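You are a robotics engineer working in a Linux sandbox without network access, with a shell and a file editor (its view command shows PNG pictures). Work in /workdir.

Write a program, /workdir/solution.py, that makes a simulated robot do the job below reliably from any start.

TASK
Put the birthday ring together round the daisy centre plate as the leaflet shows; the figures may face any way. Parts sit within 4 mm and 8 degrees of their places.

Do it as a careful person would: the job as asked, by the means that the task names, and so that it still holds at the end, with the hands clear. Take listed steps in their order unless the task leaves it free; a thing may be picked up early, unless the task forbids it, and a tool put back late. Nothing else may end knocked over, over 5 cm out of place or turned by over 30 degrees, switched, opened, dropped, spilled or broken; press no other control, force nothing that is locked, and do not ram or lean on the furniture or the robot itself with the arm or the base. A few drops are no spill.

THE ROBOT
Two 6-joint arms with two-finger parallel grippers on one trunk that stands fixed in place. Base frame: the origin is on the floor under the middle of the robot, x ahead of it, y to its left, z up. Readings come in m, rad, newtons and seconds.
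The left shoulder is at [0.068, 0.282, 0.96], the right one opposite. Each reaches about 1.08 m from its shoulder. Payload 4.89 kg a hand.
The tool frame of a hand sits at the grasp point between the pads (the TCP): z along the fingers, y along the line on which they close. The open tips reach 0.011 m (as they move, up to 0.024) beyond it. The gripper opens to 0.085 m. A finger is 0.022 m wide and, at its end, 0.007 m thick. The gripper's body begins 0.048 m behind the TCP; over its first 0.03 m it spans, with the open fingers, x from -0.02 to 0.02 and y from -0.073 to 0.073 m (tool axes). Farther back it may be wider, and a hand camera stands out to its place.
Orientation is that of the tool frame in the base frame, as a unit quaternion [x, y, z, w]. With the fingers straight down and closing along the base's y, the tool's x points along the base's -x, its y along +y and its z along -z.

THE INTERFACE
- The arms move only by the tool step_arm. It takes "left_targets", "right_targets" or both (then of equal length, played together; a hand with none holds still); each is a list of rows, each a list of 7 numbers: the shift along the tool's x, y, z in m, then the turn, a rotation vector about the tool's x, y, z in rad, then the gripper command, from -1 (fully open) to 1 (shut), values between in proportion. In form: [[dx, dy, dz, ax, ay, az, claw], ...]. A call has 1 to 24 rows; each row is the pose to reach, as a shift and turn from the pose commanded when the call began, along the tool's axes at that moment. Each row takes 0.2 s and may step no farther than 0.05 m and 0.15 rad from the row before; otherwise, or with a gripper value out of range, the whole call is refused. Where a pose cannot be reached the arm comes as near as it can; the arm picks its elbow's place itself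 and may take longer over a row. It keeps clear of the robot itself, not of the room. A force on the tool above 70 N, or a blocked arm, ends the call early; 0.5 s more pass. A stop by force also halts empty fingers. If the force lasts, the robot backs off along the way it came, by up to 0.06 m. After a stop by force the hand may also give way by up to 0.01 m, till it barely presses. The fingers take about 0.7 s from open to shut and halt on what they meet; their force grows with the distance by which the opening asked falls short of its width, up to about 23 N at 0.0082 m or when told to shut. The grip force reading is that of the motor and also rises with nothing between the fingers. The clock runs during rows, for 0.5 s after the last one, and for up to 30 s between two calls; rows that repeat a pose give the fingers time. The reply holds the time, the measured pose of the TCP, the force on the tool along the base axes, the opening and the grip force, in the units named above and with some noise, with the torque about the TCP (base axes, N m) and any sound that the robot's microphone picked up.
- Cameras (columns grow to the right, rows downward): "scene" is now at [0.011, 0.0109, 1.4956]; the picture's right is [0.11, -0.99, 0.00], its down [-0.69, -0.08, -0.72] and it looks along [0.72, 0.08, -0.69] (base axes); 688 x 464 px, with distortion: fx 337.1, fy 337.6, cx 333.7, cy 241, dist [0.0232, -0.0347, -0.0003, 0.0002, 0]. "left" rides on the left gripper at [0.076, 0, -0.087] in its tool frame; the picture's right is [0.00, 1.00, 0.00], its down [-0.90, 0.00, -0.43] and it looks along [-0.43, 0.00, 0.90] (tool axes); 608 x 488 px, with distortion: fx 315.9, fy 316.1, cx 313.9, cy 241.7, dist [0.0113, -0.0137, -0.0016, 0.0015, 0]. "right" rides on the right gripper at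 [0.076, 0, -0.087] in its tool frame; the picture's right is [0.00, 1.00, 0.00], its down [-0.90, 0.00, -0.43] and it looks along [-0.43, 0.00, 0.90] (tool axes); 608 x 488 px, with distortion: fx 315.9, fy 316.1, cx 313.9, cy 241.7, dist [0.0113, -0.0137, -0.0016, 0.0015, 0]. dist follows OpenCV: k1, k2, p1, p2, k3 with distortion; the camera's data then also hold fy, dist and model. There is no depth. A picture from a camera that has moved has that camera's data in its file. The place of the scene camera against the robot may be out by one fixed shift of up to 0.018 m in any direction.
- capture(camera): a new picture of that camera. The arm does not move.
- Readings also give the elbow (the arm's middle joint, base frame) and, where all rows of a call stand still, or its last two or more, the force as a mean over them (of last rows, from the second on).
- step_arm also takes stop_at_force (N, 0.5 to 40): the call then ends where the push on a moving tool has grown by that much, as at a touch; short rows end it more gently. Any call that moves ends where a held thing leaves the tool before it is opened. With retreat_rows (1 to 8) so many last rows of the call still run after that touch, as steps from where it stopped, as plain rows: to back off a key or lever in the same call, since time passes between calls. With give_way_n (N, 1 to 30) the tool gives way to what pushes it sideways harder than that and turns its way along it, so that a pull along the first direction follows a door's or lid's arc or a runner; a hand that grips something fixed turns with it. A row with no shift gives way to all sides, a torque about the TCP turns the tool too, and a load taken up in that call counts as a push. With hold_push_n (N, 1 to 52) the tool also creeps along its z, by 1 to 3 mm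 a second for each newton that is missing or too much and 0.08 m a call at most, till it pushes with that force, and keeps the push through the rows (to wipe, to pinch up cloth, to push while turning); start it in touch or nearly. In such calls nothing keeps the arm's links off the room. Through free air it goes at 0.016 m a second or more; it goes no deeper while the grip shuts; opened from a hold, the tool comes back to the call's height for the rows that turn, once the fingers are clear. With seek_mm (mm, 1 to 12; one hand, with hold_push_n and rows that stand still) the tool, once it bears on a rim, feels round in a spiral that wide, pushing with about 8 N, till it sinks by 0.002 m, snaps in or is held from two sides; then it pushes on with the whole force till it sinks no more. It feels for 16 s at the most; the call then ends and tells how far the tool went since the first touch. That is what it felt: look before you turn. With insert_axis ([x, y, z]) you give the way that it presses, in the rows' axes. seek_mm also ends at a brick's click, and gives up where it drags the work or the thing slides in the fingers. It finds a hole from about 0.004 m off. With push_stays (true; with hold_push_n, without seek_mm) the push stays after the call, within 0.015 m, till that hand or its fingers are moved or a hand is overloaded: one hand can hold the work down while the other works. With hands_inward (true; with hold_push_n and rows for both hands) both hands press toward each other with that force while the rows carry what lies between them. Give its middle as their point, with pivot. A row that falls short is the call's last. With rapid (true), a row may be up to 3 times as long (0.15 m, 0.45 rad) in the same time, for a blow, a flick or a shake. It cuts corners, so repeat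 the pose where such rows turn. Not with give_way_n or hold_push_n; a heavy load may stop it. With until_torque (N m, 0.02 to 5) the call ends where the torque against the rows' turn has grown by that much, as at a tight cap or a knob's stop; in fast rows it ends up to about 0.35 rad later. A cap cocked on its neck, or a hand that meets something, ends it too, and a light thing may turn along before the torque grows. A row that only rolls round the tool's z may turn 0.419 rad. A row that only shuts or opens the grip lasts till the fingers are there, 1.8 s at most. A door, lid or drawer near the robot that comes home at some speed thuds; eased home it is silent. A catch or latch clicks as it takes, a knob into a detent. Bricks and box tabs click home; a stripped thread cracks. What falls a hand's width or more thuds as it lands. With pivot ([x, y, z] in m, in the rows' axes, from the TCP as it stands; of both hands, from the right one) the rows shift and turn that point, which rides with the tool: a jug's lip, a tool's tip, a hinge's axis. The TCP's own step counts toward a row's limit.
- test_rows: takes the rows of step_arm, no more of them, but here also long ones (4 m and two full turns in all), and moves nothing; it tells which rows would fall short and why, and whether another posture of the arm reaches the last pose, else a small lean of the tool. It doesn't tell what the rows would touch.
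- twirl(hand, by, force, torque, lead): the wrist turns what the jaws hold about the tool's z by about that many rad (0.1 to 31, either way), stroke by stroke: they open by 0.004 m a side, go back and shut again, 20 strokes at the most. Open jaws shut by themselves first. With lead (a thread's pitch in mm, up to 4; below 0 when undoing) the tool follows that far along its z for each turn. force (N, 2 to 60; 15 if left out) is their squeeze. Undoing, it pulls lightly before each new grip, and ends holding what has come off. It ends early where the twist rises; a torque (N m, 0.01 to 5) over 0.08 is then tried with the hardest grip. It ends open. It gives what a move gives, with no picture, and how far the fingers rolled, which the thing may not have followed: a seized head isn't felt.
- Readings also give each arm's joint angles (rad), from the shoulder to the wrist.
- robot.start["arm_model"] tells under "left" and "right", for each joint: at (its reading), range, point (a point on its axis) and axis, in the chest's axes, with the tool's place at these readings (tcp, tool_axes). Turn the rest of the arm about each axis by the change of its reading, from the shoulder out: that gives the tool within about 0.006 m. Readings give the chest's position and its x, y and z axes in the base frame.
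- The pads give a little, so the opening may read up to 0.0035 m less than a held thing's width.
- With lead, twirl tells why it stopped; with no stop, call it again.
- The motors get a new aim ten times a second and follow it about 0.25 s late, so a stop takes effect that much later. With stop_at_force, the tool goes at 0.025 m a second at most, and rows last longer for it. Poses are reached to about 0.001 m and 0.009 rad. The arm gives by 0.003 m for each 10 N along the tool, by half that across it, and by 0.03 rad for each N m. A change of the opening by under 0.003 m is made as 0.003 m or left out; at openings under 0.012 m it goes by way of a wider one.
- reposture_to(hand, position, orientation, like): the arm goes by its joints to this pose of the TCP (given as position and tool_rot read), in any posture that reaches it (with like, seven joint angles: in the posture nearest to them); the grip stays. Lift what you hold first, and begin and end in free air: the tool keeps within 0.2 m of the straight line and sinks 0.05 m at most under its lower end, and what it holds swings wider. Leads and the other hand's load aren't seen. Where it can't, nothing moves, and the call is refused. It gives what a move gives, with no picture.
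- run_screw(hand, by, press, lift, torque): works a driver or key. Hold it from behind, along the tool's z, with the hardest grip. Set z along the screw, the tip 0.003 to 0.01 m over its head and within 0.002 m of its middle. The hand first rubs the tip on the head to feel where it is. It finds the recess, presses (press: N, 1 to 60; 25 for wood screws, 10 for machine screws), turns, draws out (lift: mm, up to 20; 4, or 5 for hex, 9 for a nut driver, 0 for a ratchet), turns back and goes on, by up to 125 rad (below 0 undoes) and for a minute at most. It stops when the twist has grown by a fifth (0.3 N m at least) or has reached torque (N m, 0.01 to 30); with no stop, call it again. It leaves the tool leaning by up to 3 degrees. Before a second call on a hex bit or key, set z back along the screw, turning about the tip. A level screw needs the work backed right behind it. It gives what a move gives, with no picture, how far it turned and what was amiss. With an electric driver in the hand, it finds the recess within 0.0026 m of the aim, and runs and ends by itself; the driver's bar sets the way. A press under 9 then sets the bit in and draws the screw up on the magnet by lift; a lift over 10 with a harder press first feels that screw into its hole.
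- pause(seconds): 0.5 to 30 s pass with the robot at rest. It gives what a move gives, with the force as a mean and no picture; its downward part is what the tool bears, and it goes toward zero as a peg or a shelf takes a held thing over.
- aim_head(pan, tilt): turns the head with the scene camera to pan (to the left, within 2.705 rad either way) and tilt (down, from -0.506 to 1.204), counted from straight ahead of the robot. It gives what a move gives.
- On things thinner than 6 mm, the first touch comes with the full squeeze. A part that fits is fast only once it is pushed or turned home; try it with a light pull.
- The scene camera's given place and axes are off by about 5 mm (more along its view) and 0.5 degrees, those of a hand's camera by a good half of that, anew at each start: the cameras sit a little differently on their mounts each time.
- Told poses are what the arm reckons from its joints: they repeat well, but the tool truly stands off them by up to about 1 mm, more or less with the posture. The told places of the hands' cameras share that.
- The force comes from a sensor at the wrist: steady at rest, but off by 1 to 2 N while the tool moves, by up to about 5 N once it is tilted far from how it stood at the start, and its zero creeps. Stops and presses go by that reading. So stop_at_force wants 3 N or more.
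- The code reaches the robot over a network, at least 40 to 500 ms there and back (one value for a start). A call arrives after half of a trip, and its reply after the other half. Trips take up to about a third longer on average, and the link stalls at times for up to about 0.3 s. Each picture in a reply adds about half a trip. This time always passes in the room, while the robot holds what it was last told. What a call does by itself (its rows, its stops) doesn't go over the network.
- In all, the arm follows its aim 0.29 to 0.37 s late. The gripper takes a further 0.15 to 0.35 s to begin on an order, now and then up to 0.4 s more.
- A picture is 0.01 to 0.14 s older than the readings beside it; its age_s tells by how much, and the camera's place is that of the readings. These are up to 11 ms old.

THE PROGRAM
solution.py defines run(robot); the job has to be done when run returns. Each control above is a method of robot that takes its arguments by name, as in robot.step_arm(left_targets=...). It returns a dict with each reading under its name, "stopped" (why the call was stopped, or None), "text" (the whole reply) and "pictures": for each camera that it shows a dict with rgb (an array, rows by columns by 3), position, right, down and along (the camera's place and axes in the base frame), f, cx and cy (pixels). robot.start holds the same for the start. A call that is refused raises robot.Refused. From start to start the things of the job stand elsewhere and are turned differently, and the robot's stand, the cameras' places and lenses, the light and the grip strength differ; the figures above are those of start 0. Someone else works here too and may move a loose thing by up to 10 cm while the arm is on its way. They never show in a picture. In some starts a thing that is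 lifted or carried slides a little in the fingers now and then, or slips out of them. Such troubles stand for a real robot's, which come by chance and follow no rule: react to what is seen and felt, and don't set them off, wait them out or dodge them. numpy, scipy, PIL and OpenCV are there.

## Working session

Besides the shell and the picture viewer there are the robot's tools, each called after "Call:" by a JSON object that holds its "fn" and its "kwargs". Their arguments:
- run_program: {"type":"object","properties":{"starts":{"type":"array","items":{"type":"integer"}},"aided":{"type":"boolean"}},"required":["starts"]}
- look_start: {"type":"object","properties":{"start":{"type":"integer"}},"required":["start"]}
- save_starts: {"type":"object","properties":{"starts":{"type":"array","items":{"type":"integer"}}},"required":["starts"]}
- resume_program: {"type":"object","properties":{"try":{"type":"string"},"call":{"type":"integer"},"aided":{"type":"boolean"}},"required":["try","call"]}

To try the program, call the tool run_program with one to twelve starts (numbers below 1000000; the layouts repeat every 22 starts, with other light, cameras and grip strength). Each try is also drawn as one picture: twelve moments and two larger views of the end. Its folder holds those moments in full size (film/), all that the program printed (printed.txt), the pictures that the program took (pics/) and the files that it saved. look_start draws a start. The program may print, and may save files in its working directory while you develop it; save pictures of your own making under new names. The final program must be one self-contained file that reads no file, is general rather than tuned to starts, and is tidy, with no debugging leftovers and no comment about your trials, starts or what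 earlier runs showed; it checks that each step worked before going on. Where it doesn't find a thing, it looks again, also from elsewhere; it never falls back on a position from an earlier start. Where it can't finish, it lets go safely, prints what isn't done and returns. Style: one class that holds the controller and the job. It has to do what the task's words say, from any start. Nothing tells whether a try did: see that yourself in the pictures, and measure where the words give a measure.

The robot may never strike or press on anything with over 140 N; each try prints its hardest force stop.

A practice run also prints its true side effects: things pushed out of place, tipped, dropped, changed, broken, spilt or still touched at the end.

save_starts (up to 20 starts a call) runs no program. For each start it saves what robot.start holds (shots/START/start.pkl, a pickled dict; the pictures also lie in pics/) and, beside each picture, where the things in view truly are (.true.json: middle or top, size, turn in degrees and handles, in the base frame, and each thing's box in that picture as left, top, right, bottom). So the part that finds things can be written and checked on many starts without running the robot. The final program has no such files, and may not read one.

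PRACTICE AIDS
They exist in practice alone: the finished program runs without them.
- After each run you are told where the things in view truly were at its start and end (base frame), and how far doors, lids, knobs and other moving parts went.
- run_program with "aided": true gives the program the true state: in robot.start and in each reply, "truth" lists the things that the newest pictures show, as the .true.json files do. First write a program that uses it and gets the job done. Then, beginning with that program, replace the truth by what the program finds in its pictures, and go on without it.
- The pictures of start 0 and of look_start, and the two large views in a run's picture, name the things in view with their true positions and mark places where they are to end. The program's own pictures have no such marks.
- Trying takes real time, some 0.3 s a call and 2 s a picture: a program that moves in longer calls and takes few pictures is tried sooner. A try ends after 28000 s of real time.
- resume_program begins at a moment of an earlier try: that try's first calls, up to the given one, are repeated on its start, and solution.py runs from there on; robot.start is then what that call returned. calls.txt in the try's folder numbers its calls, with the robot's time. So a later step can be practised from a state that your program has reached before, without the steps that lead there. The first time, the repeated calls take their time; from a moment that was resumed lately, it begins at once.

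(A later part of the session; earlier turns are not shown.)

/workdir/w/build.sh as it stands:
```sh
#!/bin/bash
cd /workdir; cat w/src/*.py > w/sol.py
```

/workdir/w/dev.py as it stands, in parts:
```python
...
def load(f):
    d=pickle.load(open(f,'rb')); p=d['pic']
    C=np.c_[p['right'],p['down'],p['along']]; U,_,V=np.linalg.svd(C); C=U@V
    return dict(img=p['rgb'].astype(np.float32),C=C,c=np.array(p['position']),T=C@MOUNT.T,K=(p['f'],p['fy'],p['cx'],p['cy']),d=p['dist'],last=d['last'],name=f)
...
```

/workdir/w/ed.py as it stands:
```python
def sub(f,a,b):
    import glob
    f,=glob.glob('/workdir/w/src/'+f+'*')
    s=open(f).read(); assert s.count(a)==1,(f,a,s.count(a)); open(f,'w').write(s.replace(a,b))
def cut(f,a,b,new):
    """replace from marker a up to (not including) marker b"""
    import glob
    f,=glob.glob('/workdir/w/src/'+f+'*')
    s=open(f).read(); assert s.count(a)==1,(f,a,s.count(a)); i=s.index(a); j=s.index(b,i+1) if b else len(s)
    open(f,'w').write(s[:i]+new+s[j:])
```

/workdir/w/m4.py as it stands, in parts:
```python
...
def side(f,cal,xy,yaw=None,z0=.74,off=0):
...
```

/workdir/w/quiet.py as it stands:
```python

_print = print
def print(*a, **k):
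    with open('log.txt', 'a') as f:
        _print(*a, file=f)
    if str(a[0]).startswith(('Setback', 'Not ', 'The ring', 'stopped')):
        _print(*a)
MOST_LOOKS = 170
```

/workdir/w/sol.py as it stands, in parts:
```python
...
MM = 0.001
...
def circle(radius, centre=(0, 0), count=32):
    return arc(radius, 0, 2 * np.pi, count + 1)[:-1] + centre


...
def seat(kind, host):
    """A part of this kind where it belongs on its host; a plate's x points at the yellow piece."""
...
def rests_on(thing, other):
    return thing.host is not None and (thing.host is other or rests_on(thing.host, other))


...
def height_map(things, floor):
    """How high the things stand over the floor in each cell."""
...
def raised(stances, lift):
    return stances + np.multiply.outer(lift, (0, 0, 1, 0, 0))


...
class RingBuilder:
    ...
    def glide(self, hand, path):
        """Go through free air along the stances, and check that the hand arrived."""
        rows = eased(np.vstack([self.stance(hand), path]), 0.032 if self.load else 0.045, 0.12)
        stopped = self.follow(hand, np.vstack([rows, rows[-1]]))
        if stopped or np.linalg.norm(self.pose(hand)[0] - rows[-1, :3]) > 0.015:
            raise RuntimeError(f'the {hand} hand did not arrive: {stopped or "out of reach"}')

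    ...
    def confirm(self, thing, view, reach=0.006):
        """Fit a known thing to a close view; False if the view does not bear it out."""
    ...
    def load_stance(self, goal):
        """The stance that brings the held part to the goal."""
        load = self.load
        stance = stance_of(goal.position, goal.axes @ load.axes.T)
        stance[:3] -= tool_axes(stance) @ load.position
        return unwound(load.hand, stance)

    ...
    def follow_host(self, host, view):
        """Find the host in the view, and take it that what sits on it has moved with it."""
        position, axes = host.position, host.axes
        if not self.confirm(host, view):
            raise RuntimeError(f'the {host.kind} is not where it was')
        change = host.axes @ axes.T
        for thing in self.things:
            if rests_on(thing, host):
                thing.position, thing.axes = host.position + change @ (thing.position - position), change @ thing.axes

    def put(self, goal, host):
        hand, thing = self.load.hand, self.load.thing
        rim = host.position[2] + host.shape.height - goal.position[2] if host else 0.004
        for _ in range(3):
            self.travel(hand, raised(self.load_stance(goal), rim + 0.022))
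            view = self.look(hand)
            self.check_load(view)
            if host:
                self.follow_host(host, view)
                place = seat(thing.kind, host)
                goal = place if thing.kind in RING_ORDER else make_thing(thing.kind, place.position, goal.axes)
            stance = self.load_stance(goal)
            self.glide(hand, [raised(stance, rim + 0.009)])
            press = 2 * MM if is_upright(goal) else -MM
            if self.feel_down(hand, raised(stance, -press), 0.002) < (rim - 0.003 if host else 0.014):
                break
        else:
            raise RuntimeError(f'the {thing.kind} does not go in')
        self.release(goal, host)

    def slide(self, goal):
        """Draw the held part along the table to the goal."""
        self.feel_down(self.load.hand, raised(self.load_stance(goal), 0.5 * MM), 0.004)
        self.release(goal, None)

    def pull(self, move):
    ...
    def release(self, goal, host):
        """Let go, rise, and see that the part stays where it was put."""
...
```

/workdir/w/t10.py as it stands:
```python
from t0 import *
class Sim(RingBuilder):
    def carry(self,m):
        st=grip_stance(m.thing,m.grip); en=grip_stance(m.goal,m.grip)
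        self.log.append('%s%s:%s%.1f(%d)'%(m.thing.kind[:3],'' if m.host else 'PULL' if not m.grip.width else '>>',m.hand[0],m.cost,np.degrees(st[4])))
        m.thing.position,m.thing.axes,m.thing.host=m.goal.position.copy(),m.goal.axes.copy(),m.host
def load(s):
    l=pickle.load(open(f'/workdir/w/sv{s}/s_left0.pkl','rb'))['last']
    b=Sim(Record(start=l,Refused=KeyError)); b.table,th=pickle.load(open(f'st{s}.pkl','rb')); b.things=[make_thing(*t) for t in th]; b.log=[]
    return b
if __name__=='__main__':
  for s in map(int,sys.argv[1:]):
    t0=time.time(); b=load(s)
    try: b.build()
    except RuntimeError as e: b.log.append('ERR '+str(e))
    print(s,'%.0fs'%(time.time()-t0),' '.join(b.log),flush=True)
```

```bash
cd /workdir/w; sed -i "s#l=pickle.load(open(f'/workdir/w/sv{s}/s_left0.pkl','rb'))\['last'\]#l=pickle.load(open(f'/workdir/shots/{s}/start.pkl','rb'))#" t10.py; export OMP_NUM_THREADS=1 OPENBLAS_NUM_THREADS=1; (timeout 550 python t10.py 0 1 2 3 4 5 6 7 8 9 > /tmp/p1 2>&1 &  timeout 550 python t10.py 10 11 12 13 14 15 16 17 18 19 > /tmp/p2 2>&1; wait); cat /tmp/p1 /tmp/p2
```

```text
0 15s gre:l1.4(8) yel:l1.0(15) ora>>:l5.9(15) ora:l2.6(15) blu:l1.2(-7) hol:l1.6(14) hol:l0.1(0) hol:l0.1(0) hol>>:r2.5(0) hol:l0.0(0) dai:r2.0(22) hea:l0.0(0) fir:l0.0(0) lad>>:r3.6(0) lad:l0.8(15) can:l1.7(22) can:r0.8(14) can:l0.8(15) can:r0.8(7)
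1 10s gre:l1.8(-8) hol>>:l0.3(8) yel:l0.9(15) ora:l2.6(15) blu:l0.9(-15) hol:l0.3(8) hol:l0.4(8) hol:r0.3(8) hol:l1.8(22) hea:l0.3(7) dai:r0.2(0) lad:l0.0(0) fir:l0.0(0) can:l0.8(14) can:r0.8(14) can:r0.0(0) can:r0.0(0)
2 14s pla>>:r0.1(0) yel:l1.9(15) gre:l0.9(15) ora:l1.1(-15) blu:l0.4(8) hol:l0.1(0) hol:l0.1(0) hol:l0.1(0) hol:r0.0(0) dai:r0.8(15) hea>>:r4.5(22) hea:r0.0(0) fir:r1.7(22) lad>>:r4.9(40) lad:l0.2(7) can:r0.7(7) can:r0.2(7) can:r0.0(0) can:r0.0(0)
3 10s yel:l1.1(-15) gre:l0.2(0) ora:l1.9(14) blu:l0.5(-8) hol:l0.1(0) hol:r0.1(0) hol:l1.7(22) hol:r2.9(29) hea:r0.3(8) dai:r0.0(0) lad:l0.3(8) fir:l0.2(7) can:l0.2(8) can:r0.2(7) can:r0.0(0) can:r0.0(0)
4 13s yel:l1.5(8) gre:l0.4(8) ora>>:l5.4(-29) blu:l1.0(-15) ora:l0.9(8) hol:l0.8(15) hol:l0.2(8) hol:r3.0(29) hol:r3.9(29) dai:r3.1(29) hea:l0.1(0) fir:r0.8(14) lad>>:r4.7(21) lad:l0.2(8) can:l0.8(14) can:l0.2(8) can:l0.8(15) can:r0.2(8)
5 16s yel:l1.9(8) gre:l0.5(8) oraPULL:l7.6(35) ora>>:l6.5(8) ora:l3.4(22) blu:l0.9(15) hol:l1.7(22) hol:l0.2(8) hol:l0.1(0) hol:l0.0(0) hea:l0.1(0) can>>:r0.2(8) dai>>:r6.4(41) dai:l0.8(15) lad:l1.0(15) fir>>:r2.6(0) fir:l0.1(0) can:l1.7(22) can:l1.9(22) can:r1.6(21) can:r0.8(14)
6 13s yel:l1.6(8) gre:l0.4(8) ora>>:l4.1(22) blu:l0.5(8) ora:l0.2(-8) hol:l0.8(15) hol:l0.1(0) hol:l0.0(0) hol:r0.0(0) dai:l2.9(29) hea:l1.3(15) lad:l0.2(0) fir>>:l3.9(34) fir:r0.0(0) can:l0.8(14) can:l1.0(15) can:r0.0(0) can:r0.0(0)
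7 10s gre:l1.8(15) yel:l0.4(8) blu:l1.7(0) ora:l0.3(0) hol:l0.8(15) hol:l2.3(22) hol:r0.8(14) hol:r1.3(14) hea:l3.5(29) dai>>:l4.3(22) dai:l0.0(0) fir:r1.2(15) lad:l0.1(0) can:l0.8(14) can:l0.8(15) can:r0.8(14) can:r0.2(8)
8 13s pla>>:l0.2(8) yel:l1.6(8) gre:l0.7(8) oraPULL:l5.4(29) ora>>:l5.9(-8) ora:l3.2(15) blu:l1.0(-8) hol:l1.6(15) hol:l0.2(8) hol:l0.8(15) hol:r1.1(14) dai:r3.5(29) hea:l0.1(0) lad:l0.9(15) fir:l0.0(0) can:l1.7(21) can:l0.8(14) can:l1.7(22) can:r1.6(15)
9 14s yel>>:l5.9(40) yel:l1.1(8) gre:l0.2(0) ora:l3.7(8) blu:l1.2(-14) hol:l0.1(0) hol:r0.1(0) hol:l0.2(8) hol:r3.8(29) hea:r0.1(0) dai:r0.0(0) lad:l3.9(29) fir:r1.2(14) can:l0.8(15) can:r0.2(8) can:r0.0(0) can:r0.0(0)
10 13s gre:l0.4(8) yel:l0.4(7) blu:l0.5(8) ora:l0.4(7) hol:l0.0(0) hol:l0.1(0) hol:l1.7(22) hol:r0.2(8) dai:r3.8(29) hea>>:r4.0(15) hea:l0.0(0) lad:l0.1(0) fir:r0.0(0) can:l0.2(7) can:l0.3(8) can:r0.0(0) can:r0.0(0)
11 11s pla>>:l0.1(0) yel:l2.5(15) hea>>:l0.0(0) gre:l0.3(0) ora:l3.4(8) blu:l0.4(-8) hol:l0.8(15) hol:l0.1(0) hol:r0.2(8) hol>>:r2.6(8) hol:l0.0(0) dai:l0.3(8) hea:l0.0(0) lad:l3.5(29) fir:r2.5(22) can:l0.8(15) can:l0.8(15) can:r0.6(7) can:r0.2(8)
12 13s yel:l1.9(8) gre:l0.4(8) ora>>:l3.9(0) blu:l1.1(-8) ora:l0.4(8) hol:l0.8(15) hol:l0.3(7) hol:l0.0(0) hol:r0.2(8) dai:l1.1(15) hea>>:r4.6(22) hea:l0.0(0) lad:l0.2(0) fir:l0.0(0) can:l0.8(15) can:l1.6(22) can:r1.7(21) can:r0.2(8)
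13 12s gre:l0.7(0) yel:l0.4(-8) ora:l0.7(0) blu:l0.4(8) hol:l0.1(0) hol:l0.1(0) hol:l0.2(8) hol:l0.8(14) hea:l0.1(0) dai>>:l3.8(29) dai:l0.0(0) lad:l0.7(8) fir>>:r4.4(-34) fir:l0.0(0) can:l1.9(22) can:r1.7(22) can:r0.6(8) can:r0.2(7)
14 14s gre:l0.5(8) yel:l0.4(8) blu:l0.4(-8) hol>>:l0.7(7) ora>>:l3.9(14) ora:l0.6(0) hol:l0.3(8) hol:l0.1(0) hol:l0.0(0) hol:l0.2(8) hea:r0.1(0) dai>>:r4.6(22) dai:l0.0(0) fir:r2.9(29) lad>>:r3.5(-29) lad:l0.0(0) can:l1.1(14) can:l2.2(21) can:r0.8(15) can:r0.2(8)
15 13s yel:l2.6(8) gre:l0.3(0) ora>>:l5.4(22) ora:l1.8(8) blu:l0.2(0) hol:l0.8(8) hol:l0.1(0) hol:l0.0(0) hol:l0.0(0) hea:l2.9(29) dai:l0.3(7) lad:l0.3(8) fir:l0.2(8) can:l0.8(15) can:l0.3(8) can:l0.8(15) can:r0.8(15)
16 9s yel:l1.0(15) gre:l0.4(8) ora:l1.2(0) blu:l0.5(8) hol:l0.4(8) hol:l0.8(15) hol:r0.3(8) hol:r1.9(22) hea:l2.4(22) dai:l0.8(0) fir:r0.2(8) lad:l0.0(0) can:l0.8(15) can:l1.7(22) can:r0.2(8) can:r0.0(0)
17 11s pla>>:l0.0(0) yel:l1.7(-15) gre:l0.5(7) blu:l1.5(8) ora:l0.5(8) hol:r0.0(0) hol:r0.0(0) hol:l0.0(0) hol:r1.0(15) dai:r2.1(8) hea>>:r3.9(8) hea:r0.0(0) fir:r0.8(14) lad:l0.7(8) can:r0.8(15) can:r0.0(0) can:r0.0(0) can:r0.0(0)
18 20s pla>>:l0.2(8) gre:l1.3(-7) hea>>:l0.0(0) yel:l0.6(8) blu:r7.4(35) ora:l1.7(8) hol:l1.8(22) hol:l0.2(7) hol:l0.2(0) hol:l0.2(8) dai:l0.0(0) hea:l0.0(0) fir:l1.7(22) lad:l0.9(15) can:l2.1(22) can:l3.5(29) can:r1.2(15) can:r0.4(8)
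19 11s gre:l1.4(8) yel:l0.6(-8) ora:l1.3(8) hol>>:r0.0(0) blu:l1.1(0) hol:r0.1(0) hol:l0.1(0) hol:l0.8(15) hol:l1.7(22) dai:l0.8(15) hea:r0.4(8) fir:r0.0(0) lad>>:r4.4(-15) lad:l0.2(7) can:l0.0(0) can:l0.0(0) can:l0.0(0) can:r0.0(0)
```

```bash
cd /workdir/runs; ls | tail -40; grep -l "does not go in" */log.txt
```

```text
016_start4
016_start6
016_start7
017_start12
017_start13
017_start14
017_start9
018_start3
019_start3
020_start12
021_start22
021_start25
021_start26
021_start30
021_start31
021_start40
022_start29
022_start32
022_start35
022_start38
023_start20
023_start21
023_start45
023_start46
023_start49
023_start50
024_start46
024_start49
024_start55
024_start56
024_start58
024_start59
028_start109
028_start110
028_start117
028_start118
028_start132
028_start142
028_start157
028_start58
024_start46/log.txt
024_start56/log.txt
028_start157/log.txt
```

```bash
cd /workdir/runs; for f in 024_start46 028_start157; do echo == $f; grep -B16 "does not go in" $f/log.txt | cut -c1-200; done; echo; grep -h "feel" */log.txt | awk '{print $3}' | sort -n | awk '{b=int($1); h[b]++} END {for (k in h) print k, h[k]}' | sort -n
```

```text
== 024_start46
 149.2   feel 2.0 [-0.4 -0.5]  [ 0.4 -0.5  3.4]
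 152.4   #24 confirm plate True 0.91/262 moved [0.1 0.3 0.2] err [-0.9  0.6 -0.3 -0.1] tilt 0
 152.4   #24 confirm green True 0.89/175 moved [ 0.2  0.7 -0.2] err [-0.8 -0.2 -0.7 -0.5] tilt 0
 152.4 MOVE orange left to plate cost 1.0 [950.2 378.1] [730.5  23.9] [-103.   -8.] [ 9.9 -8. ]
 160.6   #25 confirm orange True 0.92/153 moved [ 0.8 -0.2  0. ] err [ 0.2 -1.3 -0.2 -0.1] tilt 0
 164.2   feel 0.4 [ 0.1 -0.6]  [0.5 0.  0.4]
 166.7   #26 load 0.9270833333333334 moved [ 0.2 -0.1 -0.4] [ 0.   0.3 -0.2] err [ 0.3 -1.2  0.2 -0. ] tilt 0 open 50.7
 174.9   #27 load 0.4639175257731959 moved [-0.6  0.2  2.4] [-0.  -0.1  0.1] err [-2.9 -0.6  0.3 -1.7] tilt 2 open 50.7
 174.9   #27 confirm plate True 0.86/160 moved [ 0.3 -0.  -0.2] err [-0.6  0.6 -0.6 -0.1] tilt 0
 178.7   feel 22.6 [0.1 0.2] stop [1.2 0.1 0.4]
 183.5   #28 load 0.5051546391752577 moved [-0.1 -0.2  0. ] [-0.  -0.1  0.1] err [-3.  -0.6 -0.1 -1.2] tilt 2 open 50.7
 183.5   #28 confirm plate True 0.94/162 moved [-0.   0.1  0. ] err [-0.6  0.7 -0.5 -0.1] tilt 0
 187.3   feel 22.8 [ 0.5 -0.1] stop [0.3 0.6 0.4]
 192.1   #29 load 0.5051546391752577 moved [-0.1 -0.2  0. ] [ 0.  -0.  -0.1] err [-2.3 -0.7 -0.7 -1.6] tilt 2 open 50.7
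 192.1   #29 confirm plate True 0.91/170 moved [ 0.  -0.1 -0. ] err [-0.6  0.6 -0.6 -0.1] tilt 0
 196.0   feel 22.6 [0.4 0.3] stop [0.8 0.7 0.7]
Setback: the orange does not go in
== 028_start157
 410.4   #49 confirm orange True 0.95/110 moved [ 0.2 -0.   0.1] err [0.2 0.4 0.1 0. ] tilt 0
 415.6   feel 3.5 [ 0.3 -0.2] stop [0.4 0.1 0.6]
 418.8   #50 confirm orange True 0.90/115 moved [ 0.4  0.1 -0.2] err [ 0.5  0.5 -0.2 -0.1] tilt 0
 418.8   #50 confirm ladybird True 0.79/72 moved [1.1 0.  0. ] err [ 0.8  0.4 -0.4  0.2] tilt 0
 418.8 MOVE fir left to blue cost 0.2 [874.1  17.4] [837.9 115.5] [-23.3   8. ] [-15.   8.]
 421.0   #51 confirm fir True 0.79/123 moved [ 0.2 -0.   0.2] err [ 0.2  0.3  1.6 -0. ] tilt 0
 425.8   feel 0.1 [0.3 0.1]  [ 0.2 -0.2  0.2]
 432.9   #52 load 0.6060606060606061 moved [0.  0.1 0. ] [-0.  -0.1  0. ] err [ 0.7 -0.1  1.2 -0. ] tilt 1 open 26.7
 432.9   #52 confirm blue True 0.97/125 moved [-0.   0.2  0. ] err [ 0.4 -0.5 -0.1 -0.5] tilt 0
 436.9   feel 15.2 [-0.2 -0.7] stop [ 0.2 -0.8 -0.4]
 441.8   #53 load 0.6060606060606061 moved [-0.  0. -0.] [-0.  -0.1 -0. ] err [ 0.1  0.6  1.2 -0. ] tilt 0 open 26.7
 441.8   #53 confirm blue True 0.97/122 moved [ 0.2 -0.3 -0.1] err [ 0.6  0.2 -0.2  0.4] tilt 0
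 445.7   feel 15.2 [ 0.2 -0.3] stop [0.1 0.1 1.2]
 450.6   #54 load 0.5858585858585859 moved [ 0.   0.1 -0. ] [-0. -0.  0.] err [ 0.4  0.7  1.7 -0. ] tilt 0 open 26.7
 450.6   #54 confirm blue True 0.96/124 moved [ 0.2 -0.1  0. ] err [-0.2  0.2 -0.2  0.3] tilt 0
 454.6   feel 15.1 [-0.1 -0.5] stop [ 0.1 -0.2  0.3]
Setback: the fir does not go in

0 313
1 51
2 141
3 36
4 1
14 2
15 3
20 1
21 6
22 3
```

```bash
cd /workdir/w; python - <<'E'
from ed import *
sub('70','''        """Find the host in the view, and take it that what sits on it has moved with it."""
        position, axes = host.position, host.axes
        if not self.confirm(host, view):
            raise RuntimeError(f'the {host.kind} is not where it was')
        change = host.axes @ axes.T
        for thing in self.things:
            if rests_on(thing, host):
                thing.position, thing.axes = host.position + change @ (thing.position - position), change @ thing.axes
''','''        """Find the host in the view, and take it that what sits on it has moved with it; False if it is not found."""
        position, axes = host.position, host.axes
        found = self.confirm(host, view)
        change = host.axes @ axes.T
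        for thing in self.things:
            if rests_on(thing, host):
                thing.position, thing.axes = host.position + change @ (thing.position - position), change @ thing.axes
        return found
''')
sub('70','''    def put(self, goal, host):
        hand, thing = self.load.hand, self.load.thing
        rim = host.position[2] + host.shape.height - goal.position[2] if host else 0.004
        for _ in range(3):
''','''    def put(self, goal, host):
        """Lower the held part onto its host or the table; where it catches on a rim, try a little to the side."""
        hand, thing = self.load.hand, self.load.thing
        rim = host.position[2] + host.shape.height - goal.position[2] if host else 0.004
        for aside in ((0, 0), *circle(0.6 * MM, count=3)):
''')
sub('70','''                self.follow_host(host, view)
                place = seat(thing.kind, host)''','''                if not self.follow_host(host, view):
                    raise RuntimeError(f'the {host.kind} is not where it was')
                place = seat(thing.kind, host)''')
sub('70','''            stance = self.load_stance(goal)
            self.glide(hand, [raised(stance, rim + 0.009)])''','''            stance = self.load_stance(goal) + (*aside, 0, 0, 0)
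            self.glide(hand, [raised(stance, rim + 0.009)])''')
sub('70','''                break
        else:
            raise RuntimeError(f'the {thing.kind} does not go in')
        self.release(goal, host)
''','''                self.release(goal, host)
                return
            if not host:
                self.table.clutter |= height_map([goal], self.table.z) > 0
                break
        raise RuntimeError(f'the {thing.kind} does not go down')
''')
E
./build.sh; awk 'length>120' sol.py; cat sol.py dbg.py quiet.py > ../solution.py; python -c "import sol"
```

```text
(no output)
```

Call:
{"fn": "run_program", "kwargs": {"starts": [58,56,132,157], "aided": true}}

```text
start 58: the program ran to its end; ended at 778 s after 383 calls; force stops 0; side effects: none; picture: runs/029_start58/film.png
truly, at the start (base frame, m): daisy centre plate middle [0.819, 0.167, 0.75], turned 0.0 degrees; green ring piece middle [0.85, 0.345, 0.75], turned 0.0 degrees; brass candle holder middle [0.948, 0.165, 0.752], turned -70.0 degrees; cream candle middle [0.863, -0.084, 0.779], turned -86.0 degrees; heart figure middle [0.651, -0.024, 0.764], turned 67.0 degrees; yellow ring piece middle [0.677, 0.339, 0.75], turned 2.0 degrees; brass candle holder middle [0.634, -0.284, 0.752], turned -107.0 degrees; cream candle middle [0.867, -0.137, 0.779], turned -86.0 degrees; daisy figure middle [0.982, -0.049, 0.767], turned -66.0 degrees; orange ring piece middle [0.958, 0.338, 0.75], turned 0.0 degrees; brass candle holder middle [0.702, -0.008, 0.752], turned -73.0 degrees; cream candle middle [0.871, -0.19, 0.779], turned -86.0 degrees; ladybird figure middle [0.908, 0.028, 0.77], turned -101.0 degrees; blue ring piece middle [0.764, 0.345, 0.75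], turned 0.0 degrees; brass candle holder middle [0.662, -0.108, 0.752], turned 111.0 degrees; cream candle middle [0.875, -0.243, 0.779], turned -86.0 degrees
truly, at the end (base frame, m): daisy centre plate middle [0.819, 0.166, 0.75], turned 0.0 degrees; green ring piece middle [0.738, 0.166, 0.75], turned 179.0 degrees; brass candle holder middle [0.784, 0.084, 0.759], turned -69.0 degrees; cream candle middle [0.903, 0.131, 0.787], turned -73.0 degrees; heart figure middle [0.735, 0.132, 0.771], turned 29.0 degrees; yellow ring piece middle [0.819, 0.086, 0.75], turned -91.0 degrees; brass candle holder middle [0.902, 0.131, 0.759], turned -51.0 degrees; cream candle middle [0.855, 0.249, 0.787], turned -46.0 degrees; daisy figure middle [0.853, 0.083, 0.774], turned -15.0 degrees; orange ring piece middle [0.9, 0.166, 0.75], turned 0.0 degrees; brass candle holder middle [0.855, 0.249, 0.759], turned -43.0 degrees; cream candle middle [0.784, 0.084, 0.787], turned -66.0 degrees; ladybird figure middle [0.902, 0.2, 0.777], turned 0.0 degrees; blue ring piece middle [0.82, 0.247, 0.75], turned 90.0 degrees; brass candle holder middle [0.737, 0.201, 0.759], turned 95.0 degrees; cream candle middle [0.737, 0.201, 0.787], turned -44.0 degrees
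The ring is complete.

start 56: the program ran to its end; ended at 744 s after 406 calls; force stops 0; side effects: none; picture: runs/029_start56/film.png
truly, at the start (base frame, m): daisy centre plate middle [0.87, 0.132, 0.75], turned 39.0 degrees; green ring piece middle [0.85, 0.345, 0.75], turned 0.0 degrees; brass candle holder middle [0.685, 0.059, 0.752], turned -152.0 degrees; cream candle middle [0.857, -0.066, 0.779], turned -90.0 degrees; heart figure middle [1.006, -0.147, 0.764], turned 82.0 degrees; yellow ring piece middle [0.676, 0.347, 0.75], turned -2.0 degrees; brass candle holder middle [0.957, -0.295, 0.752], turned -46.0 degrees; cream candle middle [0.857, -0.119, 0.779], turned -90.0 degrees; daisy figure middle [0.641, -0.112, 0.767], turned 49.0 degrees; orange ring piece middle [0.963, 0.355, 0.75], turned -9.0 degrees; brass candle holder middle [0.681, -0.061, 0.752], turned 76.0 degrees; cream candle middle [0.857, -0.172, 0.779], turned -90.0 degrees; ladybird figure middle [0.699, 0.206, 0.77], turned 22.0 degrees; blue ring piece middle [0.764, 0.345, 0.75], turned 0.0 degrees; brass candle holder middle [0.623, 0.036, 0.752], turned -83.0 degrees; cream candle middle [0.857, -0.225, 0.779], turned -90.0 degrees
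truly, at the end (base frame, m): daisy centre plate middle [0.87, 0.131, 0.75], turned 39.0 degrees; green ring piece middle [0.808, 0.08, 0.75], turned -141.0 degrees; brass candle holder middle [0.896, 0.045, 0.759], turned -150.0 degrees; cream candle middle [0.958, 0.156, 0.787], turned -80.0 degrees; heart figure middle [0.828, 0.051, 0.771], turned 164.0 degrees; yellow ring piece middle [0.921, 0.068, 0.75], turned -51.0 degrees; brass candle holder middle [0.784, 0.105, 0.759], turned -9.0 degrees; cream candle middle [0.846, 0.217, 0.787], turned -58.0 degrees; daisy figure middle [0.949, 0.089, 0.774], turned -15.0 degrees; orange ring piece middle [0.934, 0.181, 0.75], turned 40.0 degrees; brass candle holder middle [0.958, 0.156, 0.759], turned 94.0 degrees; cream candle middle [0.785, 0.106, 0.787], turned -68.0 degrees; ladybird figure middle [0.913, 0.209, 0.777], turned 1.0 degrees; blue ring piece middle [0.82, 0.194, 0.75], turned 129.0 degrees; brass candle holder middle [0.846, 0.217, 0.759], turned -45.0 degrees; cream candle middle [0.896, 0.045, 0.787], turned -79.0 degrees
Setback: the green slipped out of the fingers
The ring is complete.

start 132: the program ran to its end; ended at 622 s after 354 calls; force stops 0; side effects: none; picture: runs/029_start132/film.png
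truly, at the start (base frame, m): daisy centre plate middle [0.881, 0.132, 0.75], turned -176.0 degrees; green ring piece middle [0.85, 0.345, 0.75], turned 0.0 degrees; brass candle holder middle [0.624, -0.163, 0.752], turned 109.0 degrees; cream candle middle [0.808, -0.073, 0.779], turned -85.0 degrees; heart figure middle [0.729, -0.014, 0.764], turned 161.0 degrees; yellow ring piece middle [0.656, 0.367, 0.75], turned 1.0 degrees; brass candle holder middle [0.662, 0.187, 0.752], turned -7.0 degrees; cream candle middle [0.813, -0.126, 0.779], turned -85.0 degrees; daisy figure middle [0.883, -0.117, 0.767], turned -20.0 degrees; orange ring piece middle [0.977, 0.347, 0.75], turned -5.0 degrees; brass candle holder middle [0.757, 0.04, 0.752], turned -52.0 degrees; cream candle middle [0.818, -0.179, 0.779], turned -85.0 degrees; ladybird figure middle [0.916, -0.173, 0.77], turned 109.0 degrees; blue ring piece middle [0.759, 0.354, 0.75], turned 0.0 degrees; brass candle holder middle [0.924, -0.274, 0.752], turned 61.0 degrees; cream candle middle [0.822, -0.232, 0.779], turned -85.0 degrees
truly, at the end (base frame, m): daisy centre plate middle [0.882, 0.132, 0.75], turned -176.0 degrees; green ring piece middle [0.801, 0.127, 0.75], turned -177.0 degrees; brass candle holder middle [0.912, 0.217, 0.759], turned 158.0 degrees; cream candle middle [0.968, 0.104, 0.787], turned -72.0 degrees; heart figure middle [0.801, 0.093, 0.771], turned 165.0 degrees; yellow ring piece middle [0.887, 0.051, 0.75], turned -86.0 degrees; brass candle holder middle [0.853, 0.047, 0.759], turned -12.0 degrees; cream candle middle [0.797, 0.161, 0.787], turned -71.0 degrees; daisy figure middle [0.921, 0.051, 0.774], turned 30.0 degrees; orange ring piece middle [0.963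, 0.137, 0.75], turned 4.0 degrees; brass candle holder middle [0.968, 0.104, 0.759], turned -50.0 degrees; cream candle middle [0.912, 0.217, 0.787], turned -57.0 degrees; ladybird figure middle [0.962, 0.172, 0.777], turned 165.0 degrees; blue ring piece middle [0.878, 0.212, 0.75], turned 94.0 degrees; brass candle holder middle [0.797, 0.161, 0.759], turned 128.0 degrees; cream candle middle [0.853, 0.046, 0.787], turned -69.0 degrees
The ring is complete.

start 157: the program ran to its end; ended at 615 s after 324 calls; force stops 0; side effects: none; picture: runs/029_start157/film.png
truly, at the start (base frame, m): daisy centre plate middle [0.75, 0.1, 0.75], turned -12.0 degrees; green ring piece middle [0.857, 0.314, 0.75], turned -4.0 degrees; brass candle holder middle [0.95, 0.056, 0.752], turned 122.0 degrees; cream candle middle [0.831, -0.053, 0.779], turned -83.0 degrees; heart figure middle [0.954, -0.29, 0.764], turned 22.0 degrees; yellow ring piece middle [0.665, 0.36, 0.75], turned 7.0 degrees; brass candle holder middle [0.63, -0.172, 0.752], turned -46.0 degrees; cream candle middle [0.837, -0.106, 0.779], turned -83.0 degrees; daisy figure middle [0.752, -0.306, 0.767], turned 163.0 degrees; orange ring piece middle [0.979, 0.27, 0.75], turned -164.0 degrees; brass candle holder middle [0.625, -0.107, 0.752], turned 64.0 degrees; cream candle middle [0.844, -0.158, 0.779], turned -83.0 degrees; ladybird figure middle [0.902, 0.137, 0.77], turned -167.0 degrees; blue ring piece middle [0.764, 0.345, 0.75], turned 0.0 degrees; brass candle holder middle [1.041, -0.236, 0.752], turned -56.0 degrees; cream candle middle [0.85, -0.211, 0.779], turned -83.0 degrees
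truly, at the end (base frame, m): daisy centre plate middle [0.75, 0.1, 0.75], turned -12.0 degrees; green ring piece middle [0.767, 0.178, 0.75], turned 78.0 degrees; brass candle holder middle [0.676, 0.151, 0.759], turned 125.0 degrees; cream candle middle [0.801, 0.174, 0.787], turned -68.0 degrees; heart figure middle [0.733, 0.188, 0.771], turned 30.0 degrees; yellow ring piece middle [0.67, 0.117, 0.75], turned 168.0 degrees; brass candle holder middle [0.699, 0.025, 0.759], turned -38.0 degrees; cream candle middle [0.824, 0.049, 0.787], turned -61.0 degrees; daisy figure middle [0.661, 0.083, 0.774], turned -150.0 degrees; orange ring piece middle [0.734, 0.02, 0.75], turned -102.0 degrees; brass candle holder middle [0.801, 0.174, 0.759], turned 79.0 degrees; cream candle middle [0.7, 0.024, 0.787], turned -69.0 degrees; ladybird figure middle [0.767, 0.011, 0.777], turned 165.0 degrees; blue ring piece middle [0.829, 0.083, 0.75], turned -12.0 degrees; brass candle holder middle [0.824, 0.049, 0.759], turned -38.0 degrees; cream candle middle [0.676, 0.151, 0.787], turned -52.0 degrees
truly, parts that move: door lever turns from 0 (shut) to 40 (open) degrees: -0 at the start, -0 to -0 on the way, -0 at the end
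The ring is complete.
```

```bash
cd /workdir/runs; for s in 58 56 132 157; do echo == $s; grep -E "stock|close|SLIP|False|TRUE|feel (1[0-9]|2[0-9])" 029_start$s/log.txt | cut -c1-220; done; cd ../w; cp sol.py plain_v2.py; cp sol.py ../solution.py; cat v2.py
```

```text
== 58
  59.4 stock z 0.7401 unseen [] ra91 pl86 ye88 or94 bl94 gr92 ho87 ho87 ho84 ho83 fi81 he72 la72 da70 ca91 ca91 ca90 ca78
 767.0 stock z 0.7401 unseen [] ra93 pl93 ye*91 or*92 bl*82 gr*82 ho*83 ho*83 ho*91 ho*90 fi*60 he*79 la*68 da*68 ca*76 ca*87 ca*89 ca*83
== 56
  52.4 stock z 0.7403 unseen [] ra90 pl91 ye93 or96 bl96 gr93 ho86 ho84 ho83 ho77 fi77 he89 la83 da83 ca93 ca89 ca88 ca85
 114.8   SLIP green from [859.3 343.7 833.2] tcp rise 92.8 stopped in row 5 (left hand): the held thing left the tool; the commanded pose is now the measured one
 167.1 stock z 0.7403 unseen [] ra88 pl89 ye*96 or94 bl93 gr93 ho90 ho85 ho82 ho77 fi78 he84 la79 da83 ca85 ca82 ca81 ca78
 732.9 stock z 0.7403 unseen [] ra89 pl94 ye*94 or*92 bl*88 gr*82 ho*91 ho*90 ho*89 ho*85 fi*69 he*82 la*77 da*81 ca*86 ca*86 ca*91 ca*88
== 132
  50.7 stock z 0.7412 unseen [] ra94 pl89 ye92 or96 bl95 gr92 ho89 ho85 ho85 ho81 fi74 he88 la75 da78 ca97 ca90 ca89 ca88
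 611.6 stock z 0.7412 unseen [] ra89 pl92 ye*88 or*91 bl*89 gr*87 ho*81 ho*87 ho*90 ho*89 fi*70 he*83 la*78 da*77 ca*84 ca*86 ca*89 ca*86
== 157
  54.1 stock z 0.7400 unseen [] ra94 pl90 ye93 or97 bl96 gr95 ho90 ho88 ho83 ho80 fi76 he92 la81 da84 ca88 ca88 ca87 ca86
 604.6 stock z 0.7400 unseen [] ra89 pl90 ye*89 or*91 bl*85 gr*83 ho*88 ho*89 ho*91 ho*92 fi*74 he*86 la*75 da*76 ca*81 ca*84 ca*86 ca*86
"""final ring of each run, from the last survey"""
import sys,glob,json,re,numpy as np,cv2
from PIL import Image
def proj(j,p):
    A=np.c_[j['right'],j['down'],j['along']]; q=(np.array(p)-j['position'])@A
    return np.array([q[0]/q[2]*j['f']+j['cx'],q[1]/q[2]*j['f']+j['cy']]),q[2]
tiles=[]
args=sys.argv[2:]
for a in args:
    s,x,y=a.split(','); c=np.array([float(x),float(y),0.765])
    fs=sorted(glob.glob(f'/workdir/runs/{sys.argv[1]}_start{s}/pics/*_left.png')+glob.glob(f'/workdir/runs/{sys.argv[1]}_start{s}/pics/*_right.png'))[-13:]
    best=None
    for f in fs:
        j=json.load(open(f.replace('.png','.json')))
        pts=[proj(j,c+(0.12*np.cos(t),0.12*np.sin(t),0)) for t in np.arange(12)*np.pi/6]
        u=np.array([p[0] for p in pts]); z=min(p[1] for p in pts)
        if z<0.05: continue
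        bad=np.sum((u[:,0]<0)|(u[:,0]>608)|(u[:,1]<0)|(u[:,1]>310))
        sc=bad*100-np.ptp(u[:,1])*0.2
        if best is None or sc<best[0]: best=(sc,f,u)
    im=np.array(Image.open(best[1]).convert('RGB')); u=best[2]; m=(u.max(0)+u.min(0))/2; h=np.ptp(u,axis=0).max()/2+15
    k=220/h; T=np.float32([[k,0,220-k*m[0]],[0,k,220-k*m[1]]])
    t=cv2.warpAffine(im,T,(440,440),flags=cv2.INTER_CUBIC); cv2.putText(t,s,(5,25),0,0.9,(255,0,255),2); tiles.append(t)
while len(tiles)%3: tiles.append(np.zeros_like(tiles[0]))
Image.fromarray(np.vstack([np.hstack(tiles[i:i+3]) for i in range(0,len(tiles),3)])).save('b.png')
```

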